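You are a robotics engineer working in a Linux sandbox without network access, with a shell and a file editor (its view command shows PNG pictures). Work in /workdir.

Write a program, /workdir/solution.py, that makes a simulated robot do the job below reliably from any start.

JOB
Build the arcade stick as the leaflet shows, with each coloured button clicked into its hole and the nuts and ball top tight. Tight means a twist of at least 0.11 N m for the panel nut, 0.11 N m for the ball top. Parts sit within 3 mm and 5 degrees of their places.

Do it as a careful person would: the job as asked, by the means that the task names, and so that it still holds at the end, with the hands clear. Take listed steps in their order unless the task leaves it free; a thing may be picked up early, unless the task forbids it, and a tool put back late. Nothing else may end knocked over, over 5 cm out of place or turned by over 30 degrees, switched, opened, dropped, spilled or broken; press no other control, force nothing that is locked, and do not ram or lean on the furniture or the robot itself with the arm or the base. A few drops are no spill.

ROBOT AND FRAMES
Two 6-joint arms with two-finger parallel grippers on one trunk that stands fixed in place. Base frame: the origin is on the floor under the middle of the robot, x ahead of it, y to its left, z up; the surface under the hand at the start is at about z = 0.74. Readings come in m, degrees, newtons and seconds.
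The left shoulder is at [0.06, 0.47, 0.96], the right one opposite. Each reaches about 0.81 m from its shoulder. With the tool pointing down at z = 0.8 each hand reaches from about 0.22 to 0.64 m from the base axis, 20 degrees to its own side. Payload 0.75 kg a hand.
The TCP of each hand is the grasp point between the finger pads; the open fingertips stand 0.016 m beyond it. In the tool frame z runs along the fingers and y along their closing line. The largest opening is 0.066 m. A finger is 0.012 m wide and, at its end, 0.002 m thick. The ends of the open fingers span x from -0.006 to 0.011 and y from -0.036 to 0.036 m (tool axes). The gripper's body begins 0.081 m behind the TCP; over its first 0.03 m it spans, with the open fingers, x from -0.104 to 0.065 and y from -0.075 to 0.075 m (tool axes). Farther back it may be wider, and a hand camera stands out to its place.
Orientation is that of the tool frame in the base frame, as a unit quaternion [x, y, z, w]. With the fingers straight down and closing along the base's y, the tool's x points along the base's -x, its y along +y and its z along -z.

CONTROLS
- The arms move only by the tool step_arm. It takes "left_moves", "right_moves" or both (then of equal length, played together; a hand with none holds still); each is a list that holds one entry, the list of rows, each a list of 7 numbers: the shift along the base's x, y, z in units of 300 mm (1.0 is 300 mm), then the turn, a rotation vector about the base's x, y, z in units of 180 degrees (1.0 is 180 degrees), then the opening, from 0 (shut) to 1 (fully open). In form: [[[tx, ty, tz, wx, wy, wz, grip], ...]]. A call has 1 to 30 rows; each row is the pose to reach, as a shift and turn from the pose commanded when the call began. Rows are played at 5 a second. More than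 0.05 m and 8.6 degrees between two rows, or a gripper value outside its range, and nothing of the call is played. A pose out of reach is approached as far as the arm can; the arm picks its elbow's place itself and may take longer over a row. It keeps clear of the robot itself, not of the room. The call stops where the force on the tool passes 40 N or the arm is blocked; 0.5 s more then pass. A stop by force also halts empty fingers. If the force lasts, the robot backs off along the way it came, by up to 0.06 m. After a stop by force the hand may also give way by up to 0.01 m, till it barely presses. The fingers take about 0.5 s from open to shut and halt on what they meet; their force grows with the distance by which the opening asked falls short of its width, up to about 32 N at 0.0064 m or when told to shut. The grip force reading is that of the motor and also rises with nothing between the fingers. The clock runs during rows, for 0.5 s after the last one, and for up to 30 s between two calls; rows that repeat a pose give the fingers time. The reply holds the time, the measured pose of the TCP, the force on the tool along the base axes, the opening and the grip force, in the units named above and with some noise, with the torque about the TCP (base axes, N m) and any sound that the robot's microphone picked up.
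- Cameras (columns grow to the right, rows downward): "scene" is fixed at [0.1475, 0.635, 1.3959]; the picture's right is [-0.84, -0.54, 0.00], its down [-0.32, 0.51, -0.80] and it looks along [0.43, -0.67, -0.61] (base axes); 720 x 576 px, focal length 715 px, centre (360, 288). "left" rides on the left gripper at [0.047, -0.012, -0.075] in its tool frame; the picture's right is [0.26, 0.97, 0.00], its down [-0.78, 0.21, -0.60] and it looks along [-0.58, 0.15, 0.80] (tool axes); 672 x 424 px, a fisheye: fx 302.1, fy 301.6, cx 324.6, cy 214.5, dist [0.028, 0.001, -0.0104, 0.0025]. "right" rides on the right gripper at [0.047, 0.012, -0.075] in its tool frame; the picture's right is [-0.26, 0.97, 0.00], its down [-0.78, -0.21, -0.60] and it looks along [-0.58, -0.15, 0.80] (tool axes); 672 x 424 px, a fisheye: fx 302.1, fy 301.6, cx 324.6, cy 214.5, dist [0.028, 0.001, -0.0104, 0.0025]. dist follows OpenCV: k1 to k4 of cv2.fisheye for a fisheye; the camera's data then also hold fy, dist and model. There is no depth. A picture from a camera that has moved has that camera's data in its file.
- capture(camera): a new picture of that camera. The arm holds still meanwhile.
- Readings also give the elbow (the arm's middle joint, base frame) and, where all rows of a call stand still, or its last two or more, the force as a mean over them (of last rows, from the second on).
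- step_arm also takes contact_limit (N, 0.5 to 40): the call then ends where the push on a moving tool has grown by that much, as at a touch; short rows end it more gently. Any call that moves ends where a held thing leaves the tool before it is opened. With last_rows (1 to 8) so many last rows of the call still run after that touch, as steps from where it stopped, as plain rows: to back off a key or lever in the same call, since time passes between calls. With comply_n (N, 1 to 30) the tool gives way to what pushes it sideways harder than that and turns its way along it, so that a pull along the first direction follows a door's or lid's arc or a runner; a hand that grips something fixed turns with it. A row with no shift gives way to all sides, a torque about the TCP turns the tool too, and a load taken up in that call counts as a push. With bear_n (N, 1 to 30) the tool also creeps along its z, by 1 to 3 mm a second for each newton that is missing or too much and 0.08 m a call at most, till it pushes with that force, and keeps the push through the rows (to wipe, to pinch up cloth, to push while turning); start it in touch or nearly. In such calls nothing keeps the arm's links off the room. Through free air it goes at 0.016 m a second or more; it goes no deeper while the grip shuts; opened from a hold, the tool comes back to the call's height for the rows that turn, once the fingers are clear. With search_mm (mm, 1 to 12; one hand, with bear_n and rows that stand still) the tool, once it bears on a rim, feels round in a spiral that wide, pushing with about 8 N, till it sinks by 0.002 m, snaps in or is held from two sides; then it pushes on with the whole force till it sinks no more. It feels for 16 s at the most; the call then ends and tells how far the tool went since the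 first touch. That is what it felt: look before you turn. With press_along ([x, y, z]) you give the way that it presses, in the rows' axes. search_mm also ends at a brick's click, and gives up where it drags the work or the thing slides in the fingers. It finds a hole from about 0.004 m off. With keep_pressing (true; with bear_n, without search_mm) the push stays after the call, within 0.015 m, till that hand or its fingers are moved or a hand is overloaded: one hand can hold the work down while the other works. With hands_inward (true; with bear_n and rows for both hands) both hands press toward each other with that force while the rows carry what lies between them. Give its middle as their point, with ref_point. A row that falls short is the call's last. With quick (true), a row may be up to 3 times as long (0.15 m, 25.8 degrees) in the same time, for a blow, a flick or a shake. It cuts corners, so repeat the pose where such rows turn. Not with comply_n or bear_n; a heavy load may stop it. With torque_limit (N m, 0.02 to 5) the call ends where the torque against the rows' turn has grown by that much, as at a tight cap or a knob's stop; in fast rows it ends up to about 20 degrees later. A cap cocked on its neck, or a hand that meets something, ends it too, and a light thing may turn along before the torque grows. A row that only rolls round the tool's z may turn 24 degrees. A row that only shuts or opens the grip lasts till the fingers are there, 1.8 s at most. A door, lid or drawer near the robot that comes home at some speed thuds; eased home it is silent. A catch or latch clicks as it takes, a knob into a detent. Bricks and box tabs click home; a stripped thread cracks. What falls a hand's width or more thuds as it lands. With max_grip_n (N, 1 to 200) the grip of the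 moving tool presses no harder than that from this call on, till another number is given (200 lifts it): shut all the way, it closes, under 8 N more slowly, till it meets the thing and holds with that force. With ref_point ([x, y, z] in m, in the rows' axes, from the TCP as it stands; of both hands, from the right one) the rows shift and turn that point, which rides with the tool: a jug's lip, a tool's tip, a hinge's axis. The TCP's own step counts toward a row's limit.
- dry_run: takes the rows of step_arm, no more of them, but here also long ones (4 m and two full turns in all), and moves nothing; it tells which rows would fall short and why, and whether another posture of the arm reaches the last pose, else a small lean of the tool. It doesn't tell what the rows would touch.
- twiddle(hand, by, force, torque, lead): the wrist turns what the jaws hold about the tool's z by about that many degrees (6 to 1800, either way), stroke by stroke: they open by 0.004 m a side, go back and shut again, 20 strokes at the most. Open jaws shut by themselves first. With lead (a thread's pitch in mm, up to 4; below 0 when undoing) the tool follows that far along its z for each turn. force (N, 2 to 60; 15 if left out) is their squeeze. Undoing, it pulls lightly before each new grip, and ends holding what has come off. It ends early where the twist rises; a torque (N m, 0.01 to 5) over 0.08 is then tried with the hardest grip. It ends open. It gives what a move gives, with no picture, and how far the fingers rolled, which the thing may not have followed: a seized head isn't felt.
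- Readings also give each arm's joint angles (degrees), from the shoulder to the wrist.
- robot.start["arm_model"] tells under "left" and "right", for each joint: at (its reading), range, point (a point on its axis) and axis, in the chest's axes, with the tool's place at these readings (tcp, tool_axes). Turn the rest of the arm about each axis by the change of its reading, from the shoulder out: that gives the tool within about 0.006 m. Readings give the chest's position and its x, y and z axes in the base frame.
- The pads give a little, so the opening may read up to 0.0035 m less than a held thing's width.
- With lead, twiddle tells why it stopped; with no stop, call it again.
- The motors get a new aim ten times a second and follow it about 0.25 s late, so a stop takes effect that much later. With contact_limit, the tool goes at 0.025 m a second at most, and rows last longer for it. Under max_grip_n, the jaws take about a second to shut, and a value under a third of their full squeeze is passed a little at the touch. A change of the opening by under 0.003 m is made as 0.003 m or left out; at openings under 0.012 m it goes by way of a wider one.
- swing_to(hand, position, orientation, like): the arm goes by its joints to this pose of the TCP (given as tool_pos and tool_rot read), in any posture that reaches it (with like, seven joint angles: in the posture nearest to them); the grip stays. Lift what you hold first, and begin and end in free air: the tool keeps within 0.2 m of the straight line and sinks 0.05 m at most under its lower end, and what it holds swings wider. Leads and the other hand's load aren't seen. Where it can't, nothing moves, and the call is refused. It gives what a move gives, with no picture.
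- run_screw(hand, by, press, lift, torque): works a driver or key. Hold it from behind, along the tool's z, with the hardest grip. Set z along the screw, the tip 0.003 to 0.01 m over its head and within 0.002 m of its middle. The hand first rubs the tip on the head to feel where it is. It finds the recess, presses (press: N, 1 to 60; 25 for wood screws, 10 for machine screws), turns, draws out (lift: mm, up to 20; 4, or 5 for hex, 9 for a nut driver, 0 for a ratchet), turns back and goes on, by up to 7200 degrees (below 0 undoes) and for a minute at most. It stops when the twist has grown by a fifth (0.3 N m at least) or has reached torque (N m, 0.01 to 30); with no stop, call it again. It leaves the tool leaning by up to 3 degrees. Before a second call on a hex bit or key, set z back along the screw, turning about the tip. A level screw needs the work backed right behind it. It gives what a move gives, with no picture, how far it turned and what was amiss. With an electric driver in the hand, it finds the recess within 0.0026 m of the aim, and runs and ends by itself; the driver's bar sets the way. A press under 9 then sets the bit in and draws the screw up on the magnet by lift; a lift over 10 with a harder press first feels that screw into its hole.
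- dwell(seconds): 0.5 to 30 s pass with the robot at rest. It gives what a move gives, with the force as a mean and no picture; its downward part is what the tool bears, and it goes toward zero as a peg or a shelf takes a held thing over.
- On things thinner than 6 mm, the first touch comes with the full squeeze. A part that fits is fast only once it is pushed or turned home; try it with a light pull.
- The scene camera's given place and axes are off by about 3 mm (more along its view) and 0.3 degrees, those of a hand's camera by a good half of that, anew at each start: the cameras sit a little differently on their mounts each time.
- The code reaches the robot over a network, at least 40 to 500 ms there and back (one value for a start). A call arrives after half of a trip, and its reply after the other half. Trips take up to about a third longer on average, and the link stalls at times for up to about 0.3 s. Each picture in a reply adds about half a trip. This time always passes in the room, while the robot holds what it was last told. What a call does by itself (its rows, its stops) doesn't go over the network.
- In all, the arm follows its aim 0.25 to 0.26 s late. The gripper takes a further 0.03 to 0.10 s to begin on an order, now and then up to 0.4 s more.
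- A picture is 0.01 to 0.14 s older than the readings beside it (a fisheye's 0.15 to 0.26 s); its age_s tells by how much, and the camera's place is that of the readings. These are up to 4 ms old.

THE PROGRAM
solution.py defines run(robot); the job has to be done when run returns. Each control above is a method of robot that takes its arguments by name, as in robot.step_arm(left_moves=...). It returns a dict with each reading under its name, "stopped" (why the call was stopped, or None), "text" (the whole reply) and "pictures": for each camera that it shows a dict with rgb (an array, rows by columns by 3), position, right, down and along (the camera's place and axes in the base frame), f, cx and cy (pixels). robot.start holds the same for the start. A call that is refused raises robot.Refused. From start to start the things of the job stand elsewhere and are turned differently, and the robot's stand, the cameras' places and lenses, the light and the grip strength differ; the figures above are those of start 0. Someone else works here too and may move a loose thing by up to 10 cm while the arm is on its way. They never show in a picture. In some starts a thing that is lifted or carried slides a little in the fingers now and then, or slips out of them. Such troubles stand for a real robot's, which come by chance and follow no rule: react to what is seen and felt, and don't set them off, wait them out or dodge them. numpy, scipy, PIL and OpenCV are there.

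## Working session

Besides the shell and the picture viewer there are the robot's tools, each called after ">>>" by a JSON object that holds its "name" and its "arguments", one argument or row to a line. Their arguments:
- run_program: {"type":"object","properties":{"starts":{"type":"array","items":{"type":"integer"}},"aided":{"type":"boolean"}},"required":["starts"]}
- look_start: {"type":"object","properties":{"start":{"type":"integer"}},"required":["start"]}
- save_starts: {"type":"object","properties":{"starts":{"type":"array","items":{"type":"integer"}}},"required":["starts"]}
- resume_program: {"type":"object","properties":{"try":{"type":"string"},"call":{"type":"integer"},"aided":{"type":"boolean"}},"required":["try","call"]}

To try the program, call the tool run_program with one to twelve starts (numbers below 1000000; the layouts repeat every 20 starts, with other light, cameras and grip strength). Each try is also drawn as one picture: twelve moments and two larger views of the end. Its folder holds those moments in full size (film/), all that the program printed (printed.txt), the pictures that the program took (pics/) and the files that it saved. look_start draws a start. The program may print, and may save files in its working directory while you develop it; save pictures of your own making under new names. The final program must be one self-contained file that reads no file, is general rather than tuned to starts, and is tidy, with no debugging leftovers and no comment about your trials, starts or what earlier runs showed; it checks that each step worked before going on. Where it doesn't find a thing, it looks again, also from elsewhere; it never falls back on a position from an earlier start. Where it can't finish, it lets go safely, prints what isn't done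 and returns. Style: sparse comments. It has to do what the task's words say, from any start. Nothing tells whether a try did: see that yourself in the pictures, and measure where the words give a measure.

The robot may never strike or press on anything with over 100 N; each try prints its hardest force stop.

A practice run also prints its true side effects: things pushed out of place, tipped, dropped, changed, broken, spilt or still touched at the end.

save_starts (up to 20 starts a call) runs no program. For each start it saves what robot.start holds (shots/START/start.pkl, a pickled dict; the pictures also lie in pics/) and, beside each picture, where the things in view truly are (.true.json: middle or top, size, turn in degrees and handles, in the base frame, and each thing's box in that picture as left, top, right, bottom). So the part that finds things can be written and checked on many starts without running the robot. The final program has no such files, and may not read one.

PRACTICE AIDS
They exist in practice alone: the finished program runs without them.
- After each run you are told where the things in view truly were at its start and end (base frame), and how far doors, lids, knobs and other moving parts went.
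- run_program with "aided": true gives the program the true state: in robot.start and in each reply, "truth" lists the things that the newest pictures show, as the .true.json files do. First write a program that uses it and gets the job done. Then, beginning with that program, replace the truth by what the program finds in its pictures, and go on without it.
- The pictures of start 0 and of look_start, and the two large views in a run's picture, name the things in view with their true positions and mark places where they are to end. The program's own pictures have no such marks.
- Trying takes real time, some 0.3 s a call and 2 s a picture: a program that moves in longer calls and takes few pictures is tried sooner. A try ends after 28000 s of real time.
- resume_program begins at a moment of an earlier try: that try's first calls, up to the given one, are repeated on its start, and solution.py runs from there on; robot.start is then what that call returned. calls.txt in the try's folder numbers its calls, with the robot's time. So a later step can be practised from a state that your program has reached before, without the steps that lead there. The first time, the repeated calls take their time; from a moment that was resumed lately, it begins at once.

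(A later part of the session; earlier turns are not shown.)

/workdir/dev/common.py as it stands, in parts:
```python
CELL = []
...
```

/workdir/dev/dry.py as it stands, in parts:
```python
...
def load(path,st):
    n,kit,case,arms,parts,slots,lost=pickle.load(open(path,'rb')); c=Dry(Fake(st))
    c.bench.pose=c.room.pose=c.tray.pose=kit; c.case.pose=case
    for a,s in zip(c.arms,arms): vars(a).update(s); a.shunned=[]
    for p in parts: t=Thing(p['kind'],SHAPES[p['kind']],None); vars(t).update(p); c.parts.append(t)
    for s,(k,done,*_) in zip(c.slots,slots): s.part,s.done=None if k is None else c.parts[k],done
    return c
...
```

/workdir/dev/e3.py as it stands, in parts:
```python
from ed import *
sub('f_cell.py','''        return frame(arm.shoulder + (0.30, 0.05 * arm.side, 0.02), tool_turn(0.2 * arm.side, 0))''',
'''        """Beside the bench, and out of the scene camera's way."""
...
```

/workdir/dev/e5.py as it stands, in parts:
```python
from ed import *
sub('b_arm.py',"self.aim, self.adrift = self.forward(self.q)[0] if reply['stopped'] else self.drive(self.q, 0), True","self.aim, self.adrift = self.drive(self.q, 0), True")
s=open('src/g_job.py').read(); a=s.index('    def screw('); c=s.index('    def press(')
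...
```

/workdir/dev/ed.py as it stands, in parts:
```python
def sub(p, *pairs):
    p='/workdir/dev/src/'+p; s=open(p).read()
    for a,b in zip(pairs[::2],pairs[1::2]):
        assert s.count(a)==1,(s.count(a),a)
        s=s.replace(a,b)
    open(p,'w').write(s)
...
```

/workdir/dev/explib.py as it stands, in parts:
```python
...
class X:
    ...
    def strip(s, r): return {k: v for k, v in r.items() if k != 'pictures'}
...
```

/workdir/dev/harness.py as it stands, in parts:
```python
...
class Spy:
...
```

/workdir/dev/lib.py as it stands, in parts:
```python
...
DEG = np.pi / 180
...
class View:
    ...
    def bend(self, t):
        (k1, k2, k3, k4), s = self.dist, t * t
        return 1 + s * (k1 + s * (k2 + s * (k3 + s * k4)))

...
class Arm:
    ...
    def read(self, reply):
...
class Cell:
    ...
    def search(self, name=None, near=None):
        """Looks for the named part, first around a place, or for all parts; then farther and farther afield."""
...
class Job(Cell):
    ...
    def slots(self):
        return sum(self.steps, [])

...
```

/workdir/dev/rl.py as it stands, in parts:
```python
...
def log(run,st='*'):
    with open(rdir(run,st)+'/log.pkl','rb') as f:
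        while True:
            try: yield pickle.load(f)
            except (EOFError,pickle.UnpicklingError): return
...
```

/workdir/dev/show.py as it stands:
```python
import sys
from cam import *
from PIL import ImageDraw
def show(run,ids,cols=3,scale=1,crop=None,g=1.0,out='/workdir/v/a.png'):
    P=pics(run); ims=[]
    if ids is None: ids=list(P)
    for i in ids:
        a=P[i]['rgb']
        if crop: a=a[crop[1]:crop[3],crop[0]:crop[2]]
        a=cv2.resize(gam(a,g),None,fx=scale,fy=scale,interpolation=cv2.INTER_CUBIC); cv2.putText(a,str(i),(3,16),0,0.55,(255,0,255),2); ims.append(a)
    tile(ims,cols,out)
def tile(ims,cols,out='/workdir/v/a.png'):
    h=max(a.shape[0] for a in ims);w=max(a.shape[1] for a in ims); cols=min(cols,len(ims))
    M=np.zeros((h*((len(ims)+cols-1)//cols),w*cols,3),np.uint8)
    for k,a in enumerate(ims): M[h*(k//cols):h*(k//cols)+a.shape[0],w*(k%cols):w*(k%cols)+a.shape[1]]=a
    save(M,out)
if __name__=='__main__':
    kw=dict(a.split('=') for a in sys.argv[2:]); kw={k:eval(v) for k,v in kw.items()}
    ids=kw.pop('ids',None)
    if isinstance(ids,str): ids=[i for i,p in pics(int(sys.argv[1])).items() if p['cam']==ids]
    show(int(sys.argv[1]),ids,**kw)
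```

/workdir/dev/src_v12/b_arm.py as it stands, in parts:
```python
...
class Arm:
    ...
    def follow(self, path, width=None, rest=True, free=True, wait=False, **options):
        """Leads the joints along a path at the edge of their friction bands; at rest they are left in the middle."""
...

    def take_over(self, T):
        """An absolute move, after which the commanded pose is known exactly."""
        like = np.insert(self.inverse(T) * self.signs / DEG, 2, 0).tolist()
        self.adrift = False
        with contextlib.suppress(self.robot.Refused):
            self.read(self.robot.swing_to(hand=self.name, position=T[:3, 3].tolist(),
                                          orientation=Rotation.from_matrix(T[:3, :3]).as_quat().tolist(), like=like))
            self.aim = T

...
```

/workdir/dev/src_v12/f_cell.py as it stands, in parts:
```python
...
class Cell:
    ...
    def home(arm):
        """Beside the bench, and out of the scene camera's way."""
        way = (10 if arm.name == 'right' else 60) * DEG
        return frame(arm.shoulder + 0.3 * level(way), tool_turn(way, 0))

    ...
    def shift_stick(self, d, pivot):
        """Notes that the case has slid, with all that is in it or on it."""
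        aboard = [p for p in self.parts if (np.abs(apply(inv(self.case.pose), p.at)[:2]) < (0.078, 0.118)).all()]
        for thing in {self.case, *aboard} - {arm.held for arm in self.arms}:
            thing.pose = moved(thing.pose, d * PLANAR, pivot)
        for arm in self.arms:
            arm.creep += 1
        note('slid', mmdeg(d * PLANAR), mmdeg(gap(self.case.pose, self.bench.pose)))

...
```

View /workdir/runs/046_start171/film.png

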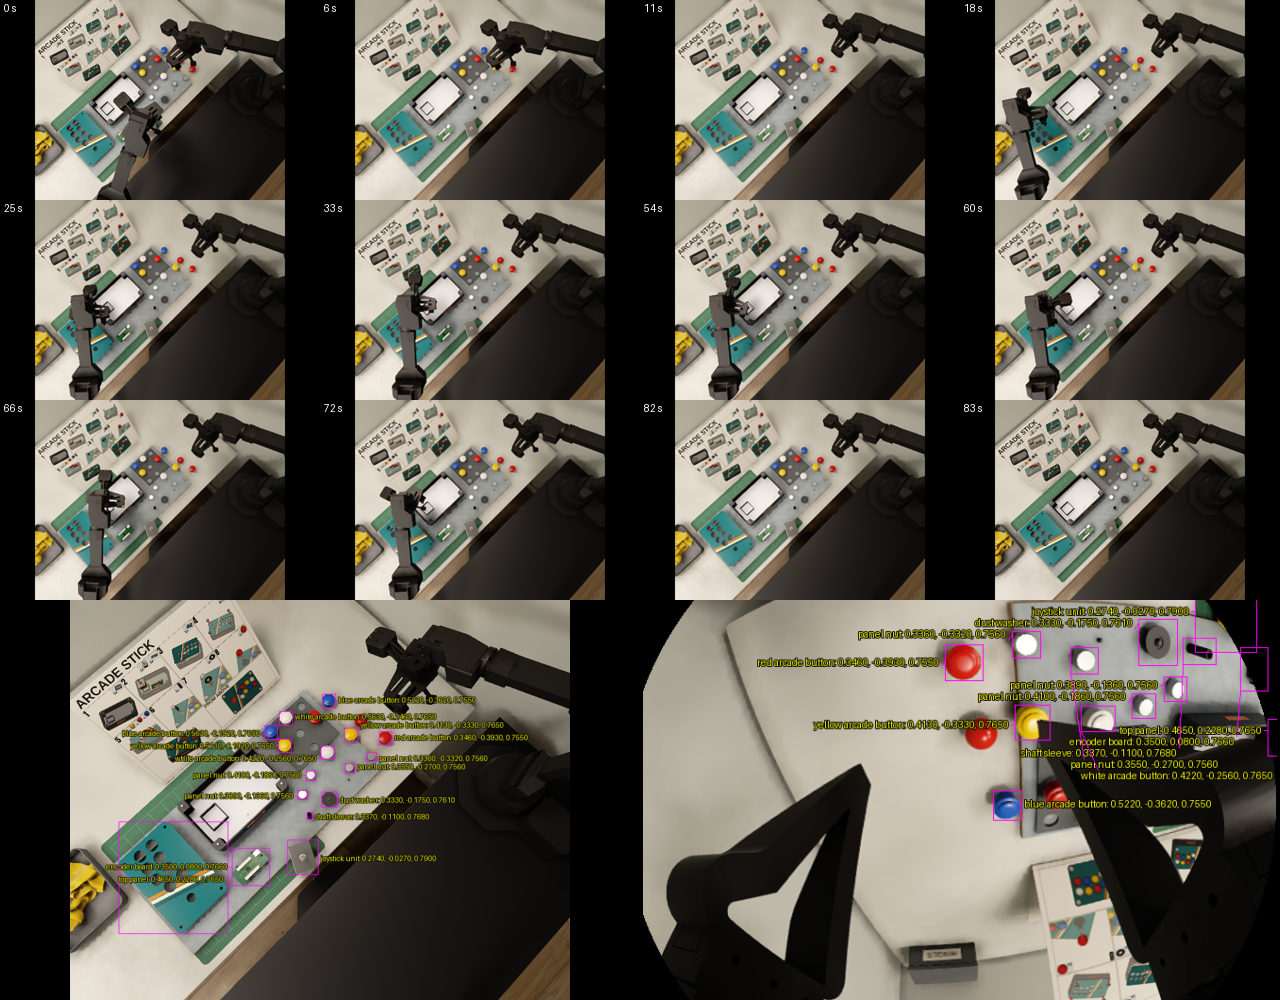

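```bash
cd /workdir/dev; cat > t113.py <<'E'
from rl import *
prev=None
for t,n,kw in log(46,171):
    if t=='call' and kw['name']!='capture':
        r=kw['reply']
        if n in (1,2,27,29,30): print(n,kw['name'],r['left_tool_pos'],r['left_joint angles'],r['left_wrist_force'],r['left_ft_torque'],r['clock'])
        if n==30:
            m=np.array(kw['kw']['left_moves'][0]); print(np.c_[m[:,:3]*300+np.array(prev)*1e3,m[:,3:6]*180][::3]); print(m[-1,:3]*300+np.array(prev)*1e3); print(r['text'])
        prev=r['left_tool_pos']
E
python3 t113.py; sed -n '/def room_shape/,/^def /p' src/c_kit.py
```

```text
1 swing_to [0.3668, 0.8951, 0.961] [-54.2, 63.3, 0.0, 4.6, 0.1, 126.2, 1.7] [14.6, 21.1, 10.4] [0.33, -0.22, -0.01] 6.2
2 swing_to [0.3676, 0.8947, 0.9605] [-54.1, 63.3, 0.0, 4.6, 0.1, 126.2, 1.7] [15.2, 21.2, 9.2] [0.35, -0.25, -0.06] 7.8
27 step_arm [0.4967, 0.0862, 0.8937] [41.2, 69.1, 0.0, 5.1, 0.4, 108.3, 60.5] [18.7, -16.8, 6.9] [0.07, 0.11, -0.01] 72.5
29 step_arm [0.4871, 0.094, 0.8941] [41.2, 69.1, 0.0, 5.1, 0.4, 111.8, 60.4] [20.6, -17.6, 7.1] [-0.04, -0.13, 0.0] 75.0
30 step_arm [0.4641, 0.8042, 0.9413] [-39.6, 64.4, 0.0, 6.7, 0.0, 125.1, 13.1] [11.6, 9.1, 4.5] [0.42, -0.55, -0.05] 82.5
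[[495.67 107.3  896.97   0.03  -0.21   0.68]
 [520.77 155.37 905.22   0.09  -0.31   2.93]
 [544.24 219.56 914.95   0.16  -0.41   5.8 ]
 [559.27 297.92 925.22   0.27  -0.51   9.23]
 [559.47 385.43 934.93   0.42  -0.58  13.1 ]
 [540.92 474.48 942.99   0.6   -0.62  17.27]
 [503.7  556.43 948.56   0.79  -0.6   21.58]
 [452.07 624.02 951.18   0.98  -0.54  25.86]
 [393.03 673.27 950.89   1.14  -0.44  29.93]
 [334.21 704.17 948.19   1.27  -0.31  33.66]]
[298.23 716.07 945.45]
clock: 82.5
left_tool_pos: [0.4641, 0.8042, 0.9413]
left_tool_rot: [-0.44, 0.887, -0.032, -0.137]
left_wrist_force: [11.6, 9.1, 4.5]
left_ft_torque: [0.42, -0.55, -0.05]
left_gripper_width: 0.0659
left_grasp_force: 0.1
left_joint angles: [-39.6, 64.4, 0.0, 6.7, 0.0, 125.1, 13.1]
left_elbow: [0.2883, 0.6589, 1.0359]
right_tool_pos: [0.3537, -0.4183, 0.9553]
right_tool_rot: [-0.085, 0.996, 0.001, -0.007]
right_wrist_force: [0.6, -0.1, 0.7]
right_ft_torque: [-0.06, 0.07, -0.02]
right_gripper_width: 0.0659
right_grasp_force: 0.1
right_joint angles: [9.8, -7.1, 0.0, 118.7, 0.2, 69.3, -0.1]
right_elbow: [0.0811, -0.4659, 1.265]
left joints allow a turn about the tool's z of: [180.0, -160.0]
chest position: [-0.0002, 0.0001, 0.9601]
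chest axes: [[1.0, 0.0, 0.0], [0.0, 1.0, 0.0], [0.0, 0.0, 1.0]]
stops so far: 1
stopped in row 30 (left hand): the arm was blocked; the commanded pose is now the measured one
def room_shape():
    """The leaflet's easel and the nests, as far as the hands must mind them."""
    s = Shape()
    s.solid((-150, 200), (350, 600), (740, 800))
    for k in range(4):
        s.solid((108 + 22 * k, 400), (-275, 275), (740, 800 + 60 * k))
    for x, y in itertools.product((-171, -129), (65, 115)):
        s.solid((x - 4, x + 4), (y - 3, y + 3), (750, 764))
    s.drum(10, (750, 760), (-167, -165))
    for at in ((-163, -100), (-163, -235)):
        s.drum(3, (750, 762), at)
    return s


def body_shape():
```

>>> {"name": "save_starts", "arguments": {
  "starts": [171]
}}

```text
shots/171: start.pkl, pics/000_scene.true.json, pics/000_right.true.json, pics/000_left.true.json
```

```bash
cd /workdir/dev; cat > t113.py <<'E'
from rl import *
s=pickle.load(open('/workdir/shots/171/start.pkl','rb'))
print(s['text'][:900]); print(s['arm_model']['left'])
s=pickle.load(open('/workdir/shots/11/start.pkl','rb'))
print(s['left_joint angles'],s['left_tool_pos']); print(s['arm_model']['left'])
for t,n,kw in log(46,171):
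    if t=='call' and kw['name']!='capture':
        r=kw['reply']
        print(n,kw['name'],r['left_tool_pos'],r['left_joint angles'],r['left_wrist_force'])
        if n<3: print(kw['kw']); print(r['text'][-200:])
E
python3 t113.py
```

```text
clock: 0.0
left_tool_pos: [0.2875, -0.0162, 1.0342]
left_tool_rot: [0.002, 1.0, 0.008, -0.004]
left_wrist_force: [-0.6, 0.7, -0.3]
left_ft_torque: [0.12, 0.04, -0.04]
left_gripper_width: 0.0659
left_grasp_force: 0.1
left_joint angles: [64.9, 52.1, 0.0, 10.7, 0.0, 118.2, 64.6]
left_elbow: [0.1759, 0.2219, 1.0968]
right_tool_pos: [0.3624, -0.2933, 1.0356]
right_tool_rot: [-0.002, 1.0, -0.004, -0.006]
right_wrist_force: [0.5, 0.9, 0.0]
right_ft_torque: [-0.04, -0.03, 0.0]
right_gripper_width: 0.0659
right_grasp_force: 0.0
right_joint angles: [30.3, -1.0, 0.0, 95.9, -0.1, 86.0, 30.1]
right_elbow: [0.1069, -0.4431, 1.2611]
chest position: [-0.0002, 0.0001, 0.9601]
chest axes: [[1.0, 0.0, 0.0], [0.0, 1.0, 0.0], [0.0, 0.0, 1.0]]
{'at': [64.92, 52.14, 0.0, 10.7, -0.01, 118.19, 64.59], 'range': [[-175.0, 175.0], [-104.0, 70.0], [0.0, 0.0], [2.0, 178.0], [-175.0, 175.0], [-105.0, 126.0], [-175.0, 175.0]], 'point': [[0.06, 0.47, -0.048], [0.06, 0.47, 0.0], [0.06, 0.47, 0.0], [0.1759, 0.2224, 0.1371], [0.2513, 0.0612, 0.2284], [0.289, -0.0194, 0.274], [0.2883, -0.0177, 0.1693]], 'axis': [[0.0, 0.0, -1.0], [0.9057, 0.4239, 0.0], [0.0, 0.0, 0.0], [0.9057, 0.4239, 0.0], [-0.3772, 0.8059, -0.4564], [0.9057, 0.424, 0.0002], [0.0075, -0.0165, 0.9998]], 'slides': [False, False, False, False, False, False, False], 'tcp': [0.2876, -0.0161, 0.0743], 'tool_axes': [[-1.0, 0.0047, 0.0068], [0.0049, 0.9999, 0.0164], [-0.0067, 0.0165, -0.9998]]}
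[56.1, 35.3, 0.0, 54.7, 0.0, 91.1, 55.7] [0.3494, 0.0401, 0.9704]
{'at': [56.07, 35.34, 0.0, 54.72, -0.02, 91.06, 55.73], 'range': [[-175.0, 175.0], [-104.0, 70.0], [0.0, 0.0], [2.0, 178.0], [-175.0, 175.0], [-105.0, 126.0], [-175.0, 175.0]], 'point': [[0.06, 0.47, -0.0481], [0.06, 0.47, 0.0], [0.06, 0.47, 0.0], [0.184, 0.2857, 0.2103], [0.2956, 0.1197, 0.2101], [0.3514, 0.0368, 0.21], [0.3503, 0.0385, 0.1052]], 'axis': [[0.0, 0.0, -1.0], [0.8298, 0.5581, 0.0], [0.0, 0.0, 0.0], [0.8298, 0.5581, 0.0], [-0.5581, 0.8298, 0.001], [0.8298, 0.5581, 0.0004], [0.0105, -0.0164, 0.9998]], 'slides': [False, False, False, False, False, False, False], 'tcp': [0.3494, 0.0401, 0.0103], 'tool_axes': [[-0.9999, 0.0051, 0.0098], [0.0052, 0.9999, 0.0164], [-0.0097, 0.0164, -0.9998]]}
1 swing_to [0.3668, 0.8951, 0.961] [-54.2, 63.3, 0.0, 4.6, 0.1, 126.2, 1.7] [14.6, 21.1, 10.4]
{'hand': 'left', 'position': [0.21000000000000002, 0.7298076211353315, 0.96], 'orientation': [-0.5, 0.8660254037844387, 3.061616997868383e-17, 5.302876193624535e-17], 'like': [-59.99999999999999, -7.63428963570954, 0.0, 118.22389512327126, 3.3736472381848226e-32, 69.41039451243829, 1.2862792057035896e-15]}
angles: [30.3, -1.0, 0.0, 95.9, 0.1, 86.0, 30.1]
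right_elbow: [0.1069, -0.4431, 1.2611]
chest position: [-0.0002, 0.0001, 0.9601]
chest axes: [[1.0, 0.0001, 0.0], [-0.0001, 1.0, 0.0], [0.0, 0.0, 1.0]]
2 swing_to [0.3676, 0.8947, 0.9605] [-54.1, 63.3, 0.0, 4.6, 0.1, 126.2, 1.7] [15.2, 21.2, 9.2]
{'hand': 'right', 'position': [0.35544232590366237, -0.41790554669992086, 0.96], 'orientation': [-0.08715574274765815, 0.9961946980917454, 5.336750069161485e-18, 6.0999332417281e-17], 'like': [10.000000000000004, -7.636678238132022, 0.0, 118.22996151485738, -4.4403026357076845e-31, 69.40671672327464, 3.720916451938823e-15]}
ht_joint angles: [10.0, -6.5, 0.0, 118.1, 0.1, 69.7, 0.0]
right_elbow: [0.0851, -0.466, 1.265]
chest position: [-0.0002, 0.0001, 0.9601]
chest axes: [[1.0, 0.0, 0.0], [0.0, 1.0, 0.0], [0.0, 0.0, 1.0]]
3 step_arm [0.367, 0.8949, 0.9567] [-54.2, 63.7, 0.0, 4.6, 0.0, 126.2, 1.5] [14.2, 19.2, 7.9]
4 swing_to [0.3669, 0.895, 0.9566] [-54.2, 63.8, 0.0, 4.6, 0.0, 126.2, 1.5] [14.6, 20.5, 8.7]
5 step_arm [0.5001, 0.1888, 0.9128] [32.6, 68.0, 0.0, 5.7, -0.2, 125.6, 0.4] [25.3, -17.0, 8.3]
6 step_arm [0.451, 0.1245, 0.9093] [41.5, 68.7, 0.0, 5.1, -0.2, 125.9, 0.3] [21.0, -18.6, 7.0]
7 step_arm [0.451, 0.1246, 0.909] [41.5, 68.7, 0.0, 5.1, -0.2, 125.9, 0.3] [21.3, -18.3, 6.4]
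9 step_arm [0.4511, 0.1246, 0.9086] [41.5, 68.8, 0.0, 5.1, -0.2, 125.9, 0.3] [21.7, -19.1, 7.2]
11 step_arm [0.4508, 0.1247, 0.9046] [41.5, 69.2, 0.0, 5.1, -0.2, 126.0, 0.2] [20.9, -18.9, 7.2]
12 swing_to [0.4507, 0.1247, 0.9044] [41.5, 69.2, 0.0, 5.1, -0.2, 126.0, 0.2] [21.6, -17.5, 7.1]
13 step_arm [0.4748, 0.0608, 0.9249] [44.6, 66.1, 0.0, 4.9, 0.0, 108.9, 0.1] [15.3, -15.0, 4.7]
15 step_arm [0.4657, 0.07, 0.9256] [44.6, 66.1, 0.0, 4.8, 0.0, 112.6, 0.0] [17.5, -17.2, 7.6]
16 step_arm [0.4896, 0.034, 0.8906] [45.3, 69.6, 0.0, 4.8, 0.6, 99.4, 150.5] [18.4, -18.2, 8.4]
17 step_arm [0.4896, 0.0339, 0.8906] [45.3, 69.6, 0.0, 4.8, 0.6, 99.4, 150.5] [19.2, -19.4, 8.6]
19 step_arm [0.4802, 0.043, 0.8898] [45.3, 69.6, 0.0, 4.8, 0.6, 103.2, 150.5] [17.5, -16.9, 4.9]
20 step_arm [0.4946, 0.0924, 0.8935] [40.8, 69.1, 0.0, 5.1, 0.4, 109.9, -15.9] [15.9, -14.1, 1.3]
21 step_arm [0.5008, 0.1076, 0.8942] [39.4, 69.0, 0.0, 5.2, 0.1, 111.3, -74.8] [20.5, -15.7, 4.6]
23 step_arm [0.4895, 0.116, 0.8962] [39.4, 69.0, 0.0, 5.2, 0.3, 115.4, -74.8] [19.4, -16.7, 6.0]
24 step_arm [0.4821, 0.0159, 0.8956] [47.0, 69.3, 0.0, 4.6, 0.2, 97.5, -1.7] [15.6, -16.6, 6.4]
26 step_arm [0.4722, 0.0258, 0.8937] [47.1, 69.4, 0.0, 4.6, 0.2, 101.5, -1.9] [14.6, -18.1, 5.1]
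27 step_arm [0.4967, 0.0862, 0.8937] [41.2, 69.1, 0.0, 5.1, 0.4, 108.3, 60.5] [18.7, -16.8, 6.9]
29 step_arm [0.4871, 0.094, 0.8941] [41.2, 69.1, 0.0, 5.1, 0.4, 111.8, 60.4] [20.6, -17.6, 7.1]
30 step_arm [0.4641, 0.8042, 0.9413] [-39.6, 64.4, 0.0, 6.7, 0.0, 125.1, 13.1] [11.6, 9.1, 4.5]
```

>>> {"name": "save_starts", "arguments": {
  "starts": [1000,1001,1002,1003,1004,1005,1006,1007,1008,1009,1010,1011,1012,1013,1014,1015,1016,1017,1018,1019]
}}

```text
shots/1000: start.pkl, pics/000_scene.true.json, pics/000_right.true.json, pics/000_left.true.json
shots/1001: start.pkl, pics/000_scene.true.json, pics/000_right.true.json, pics/000_left.true.json
shots/1002: start.pkl, pics/000_scene.true.json, pics/000_right.true.json, pics/000_left.true.json
shots/1003: start.pkl, pics/000_scene.true.json, pics/000_right.true.json, pics/000_left.true.json
shots/1004: start.pkl, pics/000_scene.true.json, pics/000_right.true.json, pics/000_left.true.json
shots/1005: start.pkl, pics/000_scene.true.json, pics/000_right.true.json, pics/000_left.true.json
shots/1006: start.pkl, pics/000_scene.true.json, pics/000_right.true.json, pics/000_left.true.json
shots/1007: start.pkl, pics/000_scene.true.json, pics/000_right.true.json, pics/000_left.true.json
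shots/1008: start.pkl, pics/000_scene.true.json, pics/000_right.true.json, pics/000_left.true.json
shots/1009: start.pkl, pics/000_scene.true.json, pics/000_right.true.json, pics/000_left.true.json
shots/1010: start.pkl, pics/000_scene.true.json, pics/000_right.true.json, pics/000_left.true.json
shots/1011: start.pkl, pics/000_scene.true.json, pics/000_right.true.json, pics/000_left.true.json
shots/1012: start.pkl, pics/000_scene.true.json, pics/000_right.true.json, pics/000_left.true.json
shots/1013: start.pkl, pics/000_scene.true.json, pics/000_right.true.json, pics/000_left.true.json
shots/1014: start.pkl, pics/000_scene.true.json, pics/000_right.true.json, pics/000_left.true.json
shots/1015: start.pkl, pics/000_scene.true.json, pics/000_right.true.json, pics/000_left.true.json
shots/1016: start.pkl, pics/000_scene.true.json, pics/000_right.true.json, pics/000_left.true.json
shots/1017: start.pkl, pics/000_scene.true.json, pics/000_right.true.json, pics/000_left.true.json
shots/1018: start.pkl, pics/000_scene.true.json, pics/000_right.true.json, pics/000_left.true.json
shots/1019: start.pkl, pics/000_scene.true.json, pics/000_right.true.json, pics/000_left.true.json
```

>>> {"name": "save_starts", "arguments": {
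  "starts": [1020,1021,1022,1023,1024,1025,1026,1027,1028,1029,1030,1031,1032,1033,1034,1035,1036,1037,1038,1039]
}}

```text
shots/1020: start.pkl, pics/000_scene.true.json, pics/000_right.true.json, pics/000_left.true.json
shots/1021: start.pkl, pics/000_scene.true.json, pics/000_right.true.json, pics/000_left.true.json
shots/1022: start.pkl, pics/000_scene.true.json, pics/000_right.true.json, pics/000_left.true.json
shots/1023: start.pkl, pics/000_scene.true.json, pics/000_right.true.json, pics/000_left.true.json
shots/1024: start.pkl, pics/000_scene.true.json, pics/000_right.true.json, pics/000_left.true.json
shots/1025: start.pkl, pics/000_scene.true.json, pics/000_right.true.json, pics/000_left.true.json
shots/1026: start.pkl, pics/000_scene.true.json, pics/000_right.true.json, pics/000_left.true.json
shots/1027: start.pkl, pics/000_scene.true.json, pics/000_right.true.json, pics/000_left.true.json
shots/1028: start.pkl, pics/000_scene.true.json, pics/000_right.true.json, pics/000_left.true.json
shots/1029: start.pkl, pics/000_scene.true.json, pics/000_right.true.json, pics/000_left.true.json
shots/1030: start.pkl, pics/000_scene.true.json, pics/000_right.true.json, pics/000_left.true.json
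shots/1031: start.pkl, pics/000_scene.true.json, pics/000_right.true.json, pics/000_left.true.json
shots/1032: start.pkl, pics/000_scene.true.json, pics/000_right.true.json, pics/000_left.true.json
shots/1033: start.pkl, pics/000_scene.true.json, pics/000_right.true.json, pics/000_left.true.json
shots/1034: start.pkl, pics/000_scene.true.json, pics/000_right.true.json, pics/000_left.true.json
shots/1035: start.pkl, pics/000_scene.true.json, pics/000_right.true.json, pics/000_left.true.json
shots/1036: start.pkl, pics/000_scene.true.json, pics/000_right.true.json, pics/000_left.true.json
shots/1037: start.pkl, pics/000_scene.true.json, pics/000_right.true.json, pics/000_left.true.json
shots/1038: start.pkl, pics/000_scene.true.json, pics/000_right.true.json, pics/000_left.true.json
shots/1039: start.pkl, pics/000_scene.true.json, pics/000_right.true.json, pics/000_left.true.json
```

>>> {"name": "save_starts", "arguments": {
  "starts": [1040,1041,1042,1043,1044,1045,1046,1047,1048,1049,1050,1051,1052,1053,1054,1055,1056,1057,1058,1059]
}}

```text
shots/1040: start.pkl, pics/000_scene.true.json, pics/000_right.true.json, pics/000_left.true.json
shots/1041: start.pkl, pics/000_scene.true.json, pics/000_right.true.json, pics/000_left.true.json
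shots/1042: start.pkl, pics/000_scene.true.json, pics/000_right.true.json, pics/000_left.true.json
shots/1043: start.pkl, pics/000_scene.true.json, pics/000_right.true.json, pics/000_left.true.json
shots/1044: start.pkl, pics/000_scene.true.json, pics/000_right.true.json, pics/000_left.true.json
shots/1045: start.pkl, pics/000_scene.true.json, pics/000_right.true.json, pics/000_left.true.json
shots/1046: start.pkl, pics/000_scene.true.json, pics/000_right.true.json, pics/000_left.true.json
shots/1047: start.pkl, pics/000_scene.true.json, pics/000_right.true.json, pics/000_left.true.json
shots/1048: start.pkl, pics/000_scene.true.json, pics/000_right.true.json, pics/000_left.true.json
shots/1049: start.pkl, pics/000_scene.true.json, pics/000_right.true.json, pics/000_left.true.json
shots/1050: start.pkl, pics/000_scene.true.json, pics/000_right.true.json, pics/000_left.true.json
shots/1051: start.pkl, pics/000_scene.true.json, pics/000_right.true.json, pics/000_left.true.json
shots/1052: start.pkl, pics/000_scene.true.json, pics/000_right.true.json, pics/000_left.true.json
shots/1053: start.pkl, pics/000_scene.true.json, pics/000_right.true.json, pics/000_left.true.json
shots/1054: start.pkl, pics/000_scene.true.json, pics/000_right.true.json, pics/000_left.true.json
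shots/1055: start.pkl, pics/000_scene.true.json, pics/000_right.true.json, pics/000_left.true.json
shots/1056: start.pkl, pics/000_scene.true.json, pics/000_right.true.json, pics/000_left.true.json
shots/1057: start.pkl, pics/000_scene.true.json, pics/000_right.true.json, pics/000_left.true.json
shots/1058: start.pkl, pics/000_scene.true.json, pics/000_right.true.json, pics/000_left.true.json
shots/1059: start.pkl, pics/000_scene.true.json, pics/000_right.true.json, pics/000_left.true.json
```

```bash
cd /workdir/dev; cat > t114.py <<'E'
import pickle,glob,numpy as np
R=[]
for f in glob.glob('/workdir/shots/*/start.pkl'):
    s=pickle.load(open(f,'rb')); R.append((s['left_joint angles'][3],s['right_joint angles'][3],int(f.split('/')[3]),s['left_joint angles'],s['left_tool_pos'],s['right_tool_pos']))
R.sort(); print(len(R))
for r in R[:12]: print(r[2],r[3],r[4])
print('right elbow',min(r[1] for r in R),max(r[1] for r in R))
for k in (4,5): a=np.array([r[k] for r in R]); print(a.min(0),a.max(0))
E
python3 t114.py
```

```text
81
171 [64.9, 52.1, 0.0, 10.7, 0.0, 118.2, 64.6] [0.2875, -0.0162, 1.0342]
1013 [59.0, 57.5, 0.0, 13.4, 0.1, 110.1, 58.6] [0.351, -0.014, 0.9696]
1038 [59.0, 56.9, 0.0, 14.6, 0.1, 109.5, 58.6] [0.3506, -0.0142, 0.9696]
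1009 [58.9, 56.4, 0.0, 15.5, 0.0, 109.1, 58.5] [0.352, -0.0132, 0.9701]
1024 [58.8, 55.4, 0.0, 16.9, 0.2, 108.2, 58.5] [0.3523, -0.0134, 0.9734]
1026 [58.8, 55.7, 0.0, 17.0, 0.0, 108.4, 58.6] [0.3519, -0.0125, 0.9699]
1018 [58.9, 55.6, 0.0, 17.1, 0.1, 108.3, 58.5] [0.3512, -0.0133, 0.9702]
1030 [66.6, 55.0, 0.0, 17.8, 0.1, 107.7, 66.3] [0.284, -0.0485, 0.9725]
1003 [58.7, 53.7, 0.0, 20.7, 0.1, 106.4, 58.4] [0.3522, -0.0113, 0.9711]
18 [58.8, 53.7, 0.0, 20.8, 0.1, 106.5, 58.4] [0.3512, -0.0116, 0.9705]
1034 [58.8, 53.5, 0.0, 21.1, 0.1, 106.4, 58.4] [0.3511, -0.011, 0.9702]
1002 [58.6, 52.4, 0.0, 23.3, 0.0, 105.3, 58.3] [0.352, -0.0092, 0.97]
right elbow 80.2 121.6
[ 0.2819 -0.0485  0.969 ] [0.3523 0.0929 1.0634]
[ 0.2768 -0.4486  0.9936] [ 0.4635 -0.2152  1.1026]
```

```bash
cd /workdir/dev; cat > p4.py <<'E'
from ed import *
sub('b_arm.py','''    def take_over(self, T):''','''    def bend(self):
        """Swings the forearm of a stretched arm down, so that the elbow cannot fold the wrong way."""
        for _ in range(2):
            if self.q[2] < 20 * DEG:
                self.follow([self.q + np.array([0, -1.4, 3, 0, 0, 0]) * k * DEG for k in range(1, 11)], free=False)

    def take_over(self, T):''')
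sub('f_cell.py','''        for arm in self.arms:
            arm.take_over(self.home(arm))''','''        for arm in self.arms:
            arm.bend()
            arm.take_over(self.home(arm))''')
E
cat ed.py | head -20; PYTHONPATH=. python3 p4.py; cat > s5.py <<'E'

def run_(robot):
    robot = Spy(robot); c = Job(robot); CELL.append(c)
    for a in c.arms:
        print(a.q / DEG); a.bend(); print(a.q / DEG, a.at, a.force); a.take_over(c.home(a)); print(a.q / DEG, a.at)
E
./mk.sh common.py s5.py
```

```text
def sub(p, *pairs):
    p='/workdir/dev/src/'+p; s=open(p).read()
    for a,b in zip(pairs[::2],pairs[1::2]):
        assert s.count(a)==1,(s.count(a),a)
        s=s.replace(a,b)
    open(p,'w').write(s)
def func(p,name,new):
    import re
    p='/workdir/dev/src/'+p; s=open(p).read()
    m=re.search(r'^( *)def '+name+r'\(.*?(?=^\1(?:def |@)|^\S|\Z)',s,re.S|re.M) if re.search(r'^ +def '+name+r'\(',s,re.M) else re.search(r'^()(?:def|class) '+name+r'[(:].*?\n(?=^\S|\Z)',s,re.S|re.M)
    tail=m.group(0)[len(m.group(0).rstrip('\n')):]
    open(p,'w').write(s[:m.start()]+new.strip('\n')+tail+s[m.end():] if new else s[:m.start()]+s[m.end():])
```

>>> {"name": "run_program", "arguments": {
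  "starts": [171],
  "aided": true
}}

```text
start 171: the program ran to its end; ended at 9 s after 3 calls; force stops 0; side effects: none; picture: runs/051_start171/film.png
truly, at the start (base frame, m): encoder board middle [0.35, 0.08, 0.766], turned -90.0 degrees; joystick unit middle [0.274, -0.027, 0.79], turned -115.0 degrees; top panel middle [0.465, 0.228, 0.765], turned 0.0 degrees; shaft sleeve middle [0.337, -0.11, 0.768], turned -90.0 degrees; dust washer middle [0.333, -0.175, 0.761], turned -90.0 degrees; panel nut middle [0.389, -0.136, 0.756], turned 171.0 degrees; panel nut middle [0.41, -0.186, 0.756], turned 172.0 degrees; panel nut middle [0.355, -0.27, 0.756], turned 33.0 degrees; panel nut middle [0.336, -0.332, 0.756], turned 145.0 degrees; blue arcade button middle [0.522, -0.362, 0.755], turned -136.0 degrees; red arcade button middle [0.346, -0.393, 0.755], turned 140.0 degrees; yellow arcade button middle [0.413, -0.333, 0.765], turned 100.0 degrees; white arcade button middle [0.563, -0.246, 0.765], turned -90.0 degrees; white arcade button middle [0.422, -0.256, 0.765], turned -17.0 degrees; yellow arcade button middle [0.511, -0.192, 0.765], turned -90.0 degrees; blue arcade button middle [0.563, -0.192, 0.765], turned -90.0 degrees
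truly, at the end (base frame, m): encoder board middle [0.35, 0.08, 0.766], turned -90.0 degrees; joystick unit middle [0.274, -0.027, 0.79], turned -115.0 degrees; top panel middle [0.465, 0.228, 0.765], turned 0.0 degrees; shaft sleeve middle [0.337, -0.11, 0.768], turned -90.0 degrees; dust washer middle [0.333, -0.175, 0.761], turned -90.0 degrees; panel nut middle [0.389, -0.136, 0.756], turned 171.0 degrees; panel nut middle [0.41, -0.186, 0.756], turned 172.0 degrees; panel nut middle [0.355, -0.27, 0.756], turned 33.0 degrees; panel nut middle [0.336, -0.332, 0.756], turned 145.0 degrees; blue arcade button middle [0.522, -0.362, 0.755], turned -136.0 degrees; red arcade button middle [0.346, -0.393, 0.755], turned 140.0 degrees; yellow arcade button middle [0.413, -0.333, 0.765], turned 100.0 degrees; white arcade button middle [0.563, -0.246, 0.765], turned -90.0 degrees; white arcade button middle [0.422, -0.256, 0.765], turned -17.0 degrees; yellow arcade button middle [0.511, -0.192, 0.765], turned -90.0 degrees; blue arcade button middle [0.563, -0.192, 0.765], turned -90.0 degrees
[-64.92  52.15  10.71  -0.01 118.17 -64.63]
[-64.9   37.06  40.52  -0.   117.99 -64.62] [0.26 0.05 1.04] [-0.9  2.1 -0.3]
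[ 59.92  -6.48 118.15   0.1   69.64  -0.01] [0.21 0.73 0.95]
[30.34 -0.99 95.9  -0.07 85.97 30.1 ]
[30.34 -0.99 95.9  -0.07 85.97 30.1 ] [ 0.36 -0.29  1.04] [0.5 0.9 0. ]
[ 10.21  -6.31 118.01   0.04  69.91   0.24] [ 0.35 -0.42  0.95]
```

```bash
cd /workdir/dev; cat > t115.py <<'E'
import sys,re,glob
for d in sorted(glob.glob(f'/workdir/runs/{int(sys.argv[1]):03d}_start*')):
    L=open(d+'/out.txt').read().split('\n'); slots=[]
    for l in L:
        if ' SLOT ' in l: slots.append([re.search(r'SLOT (.*?) \[',l).group(1),[]])
        elif slots: slots[-1][1].append(l)
    o=[]
    for name,ls in slots:
        b=sum('blocked [' in l for l in ls); b=f'b{b}' if b else ''
        if name in('nut','ball'):
            st=[l for l in ls if ' stroke ' in l]
            o.append(name[0]+b+':'+','.join(l.split()[2] for l in st if l.endswith(' 1'))+('' if st and st[-1].endswith(' 1') else '!NOSTALL'))
        elif 'button' in name: o.append(('c' if any('press' in l and 'snap' in l for l in ls) else 'NOCLICK')+b)
        else:
            s=[l for l in ls if ' sits ' in l]; o.append(name[:2]+b+(re.sub(r'\s+',' ',s[-1].split('sits')[1]).replace('[ ','[').strip()[:18].rsplit(' ',1)[0]+']' if s and name in('joystick','board') else ''))
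    print(d[-3:],' '.join(o))
E
python3 t115.py 46; python3 t115.py 44 | cut -c1-260
```

```text
160 jo[1.94 -0.17 -0.62] bo[0.4 0.77 0.76] pa n:6.00,0.01 n:5.93,0.00 n:5.88,0.08 n:5.78,0.01 c cb2 c c cb1 c c c slb1 wa b:5.82,0.01
161 job3[0.56 -0.09 0.13] bo[0.47 -0.12 0.27] pa n:6.01,0.01 n:5.86,0.03 n:5.89,0.08 n:5.85,0.03 c c c c c c c c sl wab1 b:5.81,0.01
163 job1[0.75 -0.03 -1.07] bo[0.49 -0.15 0.62] pa n:5.86,0.03 n:5.85,0.03 n:5.85,0.01 n:5.82,0.01 c c c c c c c c sl wab4 b:5.82,0.01
164 job1[1.14 -0.27 0.06] bob1[-0.09 0.46 0.18] pa n:5.85,0.06 n:5.83,0.03 n:6.01,0.01 n:5.76,0.00 c c c c c c c c sl wab3 b:5.79,0.01
166 job6[0.64 -0.33 -0.57] bo[0.15 0.23 0.32] pab1 n:5.88,0.12 n:5.89,0.04 n:6.62,0.62,0.14 n:6.04,0.03 c c c c c c c c sl wa b:5.81,0.01
167 jo[-0.03 -1.43] bo[0.04 -0.41 0.3] pa n:5.96,0.04 n:5.82,0.03 n:5.79,0.07 n:6.00,0.00 c c c c c c c c sl wab1 b:5.81,0.01
171 
173 job8[1.08 0.1 0.09] bob1[0.26 0.81 -0.05] pab1 n:6.06,0.15 n:5.87,0.00 n:5.81,0.01 n:5.82,0.01 c c c c c c c c sl wab3 b:5.78,0.03
176 job3[2.37 -0.35 -1.1] bob2[0.3 -0.5 0.49] pa n:5.86,0.03 n:5.89,0.00 n:6.00,0.00 n:5.81,0.00 cb1 c c c c c c c sl wab1 b:5.81,0.01
177 job9 jo[0.81 -0.25 -0.9] bo[0.43 0.11 0.42] pa n:5.89,0.01 n:6.04,0.03 n:5.81,0.01 n:5.82,0.00 cb1 cb1 cb1 c c c cb1 c sl wa b:5.85,0.01
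178 job5[1.03 -0.52 -1.07] bo[0.43 -0.06 0.26] pa n:6.07,0.07 n:5.86,0.03 n:5.86,0.04 n:6.04,0.01 c c c c c c c c sl wa b:5.85,0.01
179 jo[1.69 -1.09 -0.28] bo[0.22 -0. 0.22] pab1 n:5.86,0.01 n:5.83,0.08 n:6.00,0.01 n:5.81,0.00 c c cb1 c c c c c sl wab2 bb1:5.85,0.01
141 job3[0.87 0.02 0.52] bob1[0.34 0.01 -0.05] pa n:6.03,0.01 n:5.85,0.03 n:5.81,0.14 n:5.83,0.03 c c c cb1 cb1 c c c sl wab2 wa wa wa wa wa wa wa
142 jo[2.05 -1.3 -1.68] bo[0.09 -0.05 0.03] pa n:5.99,0.00 n:5.83,0.03 n:5.81,0.03 n:5.78,0.03 c c c c c c c c sl wab2 b:5.83,0.00
144 job6[2.2 -0.76 -1.32] bob1[0.46 0.13 0.2] pab1 n:5.96,0.15 nb1:5.82,0.01 n:5.81,0.14 n:5.90,0.00 cb1 cb1 c c cb1 c c c sl wab4 wa wa wa wa wa wa wa
145 jo[1.26 -1.15 -0.52] bo[0.37 -0.15 0.45] pa n:5.89,0.08 n:5.83,0.03 n:5.83,0.03 n:5.82,0.00 c c c cb2 c c c c sl wa bb1:!NOSTALL b:5.96,0.00
148 jo[1.76 -0.86 -0.29] bo bo[-0.01 0.69 -0.11] pa n:5.96,0.01 n:5.83,0.04 n:6.04,0.03 n:5.81,0.00 c c c c c c c c sl wa b:5.82,0.00
149 job8[1.76 1.74 -0.97] bo[0.15 -0.08 0.45] pa n:5.86,0.01 n:5.88,0.01 n:5.85,0.01 n:5.79,0.00 c c c c c c c c sl wab1 wa wa wa wa wa wa wa
150 job9 jo[0.73 -0.86 -1.44] bo[0.08 -0.13 0.25] pa n:6.15,0.07 n:6.24,0.01 n:5.83,0.10 n:6.00,0.00 c cb1 c c c cb2 c c sl wa b:5.83,0.01
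152 job6[1.11 -0.34 0.47] bo[0.26 -0.61 0.43] pa n:5.89,0.07 n:5.97,0.04 n:5.78,0.03 n:6.21,0.00 cb1 c c c c cb1 c c slb1 wa b:5.83,0.00
154 jo[0.78 -0.58 -0.93] bo[0.53 0.06 0.48] pa n:6.22,0.14 n:5.81,0.11 n:6.01,0.18 n:5.86,0.06 c c cb2 c c cb1 c cb1 sl wa b:5.83,0.01
155 job1[1.86 -0.82 -1.43] bo[0.22 0.04 0.59] pa n:5.88,0.01 n:5.85,0.00 n:5.85,0.01 n:5.96,0.03 c c c c c c c c sl wab1 b:5.83,0.01
```

```bash
cd /workdir/dev; cat t109.py; cat > t116.py <<'E'
import sys,re,glob,numpy as np
np.set_printoptions(precision=1,suppress=True,linewidth=200)
kind=sys.argv[1]
for run in sys.argv[2:]:
  for d in sorted(glob.glob(f'/workdir/runs/{int(run):03d}_start*')):
    L=open(d+'/out.txt').read().split('\n'); cur=None; o=[]; last=None
    for l in L:
        if ' SLOT ' in l:
            if cur==kind and last: o.append('OK'+last)
            cur=re.search(r'SLOT (.*?) \[',l).group(1); last=None
        elif cur==kind:
            if ' PLAN ' in l: o.append(l.split()[-5][0]+l.split()[-1])
            if ' seat ' in l: v=np.array(re.search(r'\[(.*)\]',l).group(1).split(),float); last='(%.1f,%.1f,%.1f)'%(v[0],v[1],v[5]) if kind=='joystick' else '(%.1f,%.1f)'%(v[0],v[1])
            if ' blocked [' in l: v=np.array(re.search(r'\[(.*)\]',l).group(1).split(),float); o.append('x'+last+'%.0f'%v[2]); last=None
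    print(d[-3:],' '.join(o))
E
python3 t116.py joystick 44 46; python3 t116.py washer 46
```

```text
from rl import *
import re,sys
vec=lambda l,k=0: np.array(re.findall(r'\[([^\]]*)\]',l)[k].split(),float)
H={'button':(15.2,7.8),'washer':(34.3,0),'sleeve':(38,0),'nut':(7,0),'ball':(7,0),'joystick':(14,0),'board':(6,0)}; R={k:[] for k in H}
for d in sorted(sum((glob.glob(f'/workdir/runs/{int(r):03d}_*') for r in sys.argv[1:]),[])):
    run,st=re.findall(r'(\d+)_start(\d+)',d)[0]; L=open(d+'/out.txt').read().split('\n'); tools={}; hands={}; poses={}
    for t,n,kw in log(int(run),st):
        if t=='look': tools[n]=kw['view']['tool']; hands[n]=kw['hand']
        if t=='call' and kw['name']=='step_arm':
            h='right' if 'right_moves' in kw['kw'] else 'left'; poses[n]=np.array(kw['reply'][h+'_tool_pos'])*1e3
    kind=None
    for i,l in enumerate(L[:-30]):
        w=l.split()
        if len(w)<2: continue
        if w[1]=='SLOT': kind='button' if 'button' in l else w[2]
        if w[1]=='look': T=tools[int(w[0])]; hd=hands[int(w[0])]
        if kind in H and w[1]=='seat' and L[i+1].split()[1]=='sink':
            h,z0=H[kind]; g=vec(l); off=g[:3]+np.cross(g[3:]*DEG,z0*EZ); n=int(w[0])
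            if n not in poses and n-1 not in poses: continue
            n=max(k for k in poses if k<=n); j=i+1; tr=[off]
            while L[j].split()[1]=='sink': tr.append(off+poses[int(L[j].split()[0])]-poses[n]); j+=1
            while L[j].split()[1] in ('rests','turned','pull') or kind in('nut','ball') and L[j].split()[1] in ('look','refit','odd') : j+=1
            tr=np.array(tr); blocked=L[j].split()[1]=='blocked'
            zs=tr[:,2]; k=np.argmax(zs<h+.5) if (zs<h+.5).any() else len(zs)-1; k=max(k,1)
            o=tr[k-1] if blocked else tr[k-1]+(tr[k]-tr[k-1])*np.clip((zs[k-1]-h)/max(zs[k-1]-zs[k],1e-3),0,1)
            ey=unit(T[:3,1]*(1,1,0)); ex=np.cross(ey,-EZ)
            r=unit((T[:3,3]-(.06,.47 if hd=='left' else -.47,0))*(1,1,0)); tt=np.cross(EZ,r)*(1 if hd=='right' else -1); R[kind].append((off@r,off@tt,blocked,int(w[2]),int(st),zs[-1],off@ex,r@ex,o@r,o@tt))

for kind,r in R.items():
    r=np.array(r); r=r[(r[:,4]!=135)&(r[:,4]!=105)&(r[:,4]!=130)]; print(kind,len(r),'cam inward share %.2f'%(r[:,7]<0).mean(),'drift',(r[:,8:10]-r[:,:2])[r[:,2]==0].mean(0))
    e=[-3,-.7,-.35,0,.35,.7,3]
    for nm,i in (('rad',0),('tan',1)): print('  ',nm,' '.join('%d:%.2f'%(m.sum(),r[m,2].mean() if m.any() else -1) for m in [(r[:,i]>a)&(r[:,i]<=b) for a,b in zip(e,e[1:])]))
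141 l25 x(-0.3,-0.1,0.0)15 x(0.1,-0.3,0.0)15 x(0.3,-0.3,-0.6)14 OK(0.7,0.4,-0.2)
142 l15 OK(0.3,-0.7,0.1)
144 l25 x(1.1,-1.3,0.0)15 x(0.1,-0.7,0.1)15 x(0.3,-0.8,-0.2)15 x(0.5,0.8,-0.0)15 x(0.3,-0.1,-0.1)15 x(2.2,-0.9,-0.0)15 OK(-0.2,1.1,-0.1)
145 l20 OK(0.2,-0.4,-0.2)
148 l30 OK(-0.2,0.1,0.1)
149 r25 x(0.1,-0.8,0.0)14 x(-0.2,0.2,0.0)14 x(0.1,-0.1,0.1)15 x(0.5,0.6,0.1)15 x(1.2,1.8,-0.1)17 x(0.8,-0.3,-0.1)15 x(0.4,1.1,0.1)14 x(-0.1,-0.8,-0.2)15 OK(1.0,0.2,0.1)
150 l15 x(0.4,0.3,-0.0)14 x(0.0,-0.3,0.1)14 x(0.1,-0.2,0.1)14 x(0.0,-0.7,-0.2)15 x(-0.5,-0.1,0.1)14 x(0.3,-0.6,-0.0)14 x(-0.5,0.8,0.2)15 x(-0.5,-1.0,-0.5)15 x(0.9,0.5,0.1)14 l10 OK(0.4,-0.2,0.2)
152 l20 x(0.0,0.5,0.1)16 x(1.1,1.0,0.1)14 x(0.2,-0.7,0.0)15 x(0.2,0.1,0.3)14 x(-1.3,-0.0,-0.0)16 x(0.5,-0.7,-0.1)15 OK(-0.0,0.8,0.0)
154 l15 OK(-0.2,0.5,0.1)
155 l15 x(0.1,-0.1,0.2)12 OK(0.3,0.3,0.0)
160 l30 OK(-0.4,0.1,-0.1)
161 l25 x(0.2,-0.2,-0.0)14 x(0.1,-0.2,0.1)14 x(-0.1,-0.2,-0.0)15 OK(0.5,0.7,-0.1)
163 l15 x(0.3,-0.1,-0.0)15 OK(-0.4,-0.2,0.2)
164 l25 x(0.2,-0.0,0.1)15 OK(0.7,0.3,-0.0)
166 l15 x(0.1,0.1,0.0)16 x(0.2,-0.4,-0.0)16 x(0.1,-0.2,-0.2)16 x(0.4,0.2,-0.0)15 x(-0.4,0.2,0.2)16 x(0.7,-0.3,-0.2)15 OK(-0.1,1.1,0.2)
167 l10 OK(0.0,-0.6,-0.1)
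171 
173 l20 x(-0.1,-0.5,-0.0)14 x(0.4,-0.2,-0.1)14 x(-0.5,-0.2,-0.0)15 x(-0.0,0.0,-0.1)15 x(-0.6,-0.2,-0.1)15 x(0.7,-0.0,0.0)14 x(-0.6,1.0,-0.0)13 x(-0.2,-0.8,0.1)15 OK(1.1,0.5,0.1)
176 l30 x(-0.0,0.4,0.2)15 x(0.2,-0.3,-0.1)15 x(0.1,-0.6,-0.0)15 OK(0.5,0.6,-0.0)
177 l15 x(0.4,-0.1,0.0)14 x(-0.1,0.2,-0.1)14 x(-0.1,-0.2,0.1)15 x(0.3,0.5,0.4)14 x(-0.5,-0.0,-0.0)14 x(0.7,-0.6,-0.3)14 x(-0.6,1.1,0.0)14 x(-0.1,-0.9,0.0)15 x(1.0,0.5,-0.2)15 l15 OK(0.1,-0.4,-0.2)
178 l15 x(-0.4,-0.1,-0.1)15 x(-0.2,0.2,0.2)14 x(-0.1,-0.9,-0.1)14 x(0.1,0.3,-0.1)14 x(-0.5,0.2,-0.3)14 OK(0.4,-0.6,0.3)
179 l20 OK(0.3,0.1,0.0)
160 r60 OK(-0.1,-0.0)
161 r45 x(0.3,0.1)34 OK(0.1,-0.5)
163 r35 x(-0.0,0.1)35 x(0.1,0.2)35 x(0.1,-0.7)35 x(0.2,0.3)35 OK(-0.6,-0.6)
164 r45 x(-0.1,-0.0)35 x(0.3,0.3)35 x(-0.4,-1.3)35 OK(0.5,0.1)
166 r35 OK(0.2,-0.5)
167 r25 x(0.4,0.1)34 OK(0.3,-0.1)
171 
173 r45 x(0.2,-0.0)34 x(-0.5,-0.2)34 x(-0.0,-0.0)34 OK(0.6,0.8)
176 r45 x(0.1,-0.3)35 OK(-0.5,0.1)
177 r35 OK(0.1,0.2)
178 r35 OK(-0.0,-0.0)
179 r35 x(-0.3,-0.1)35 x(0.3,0.2)35 OK(0.5,-0.7)
```

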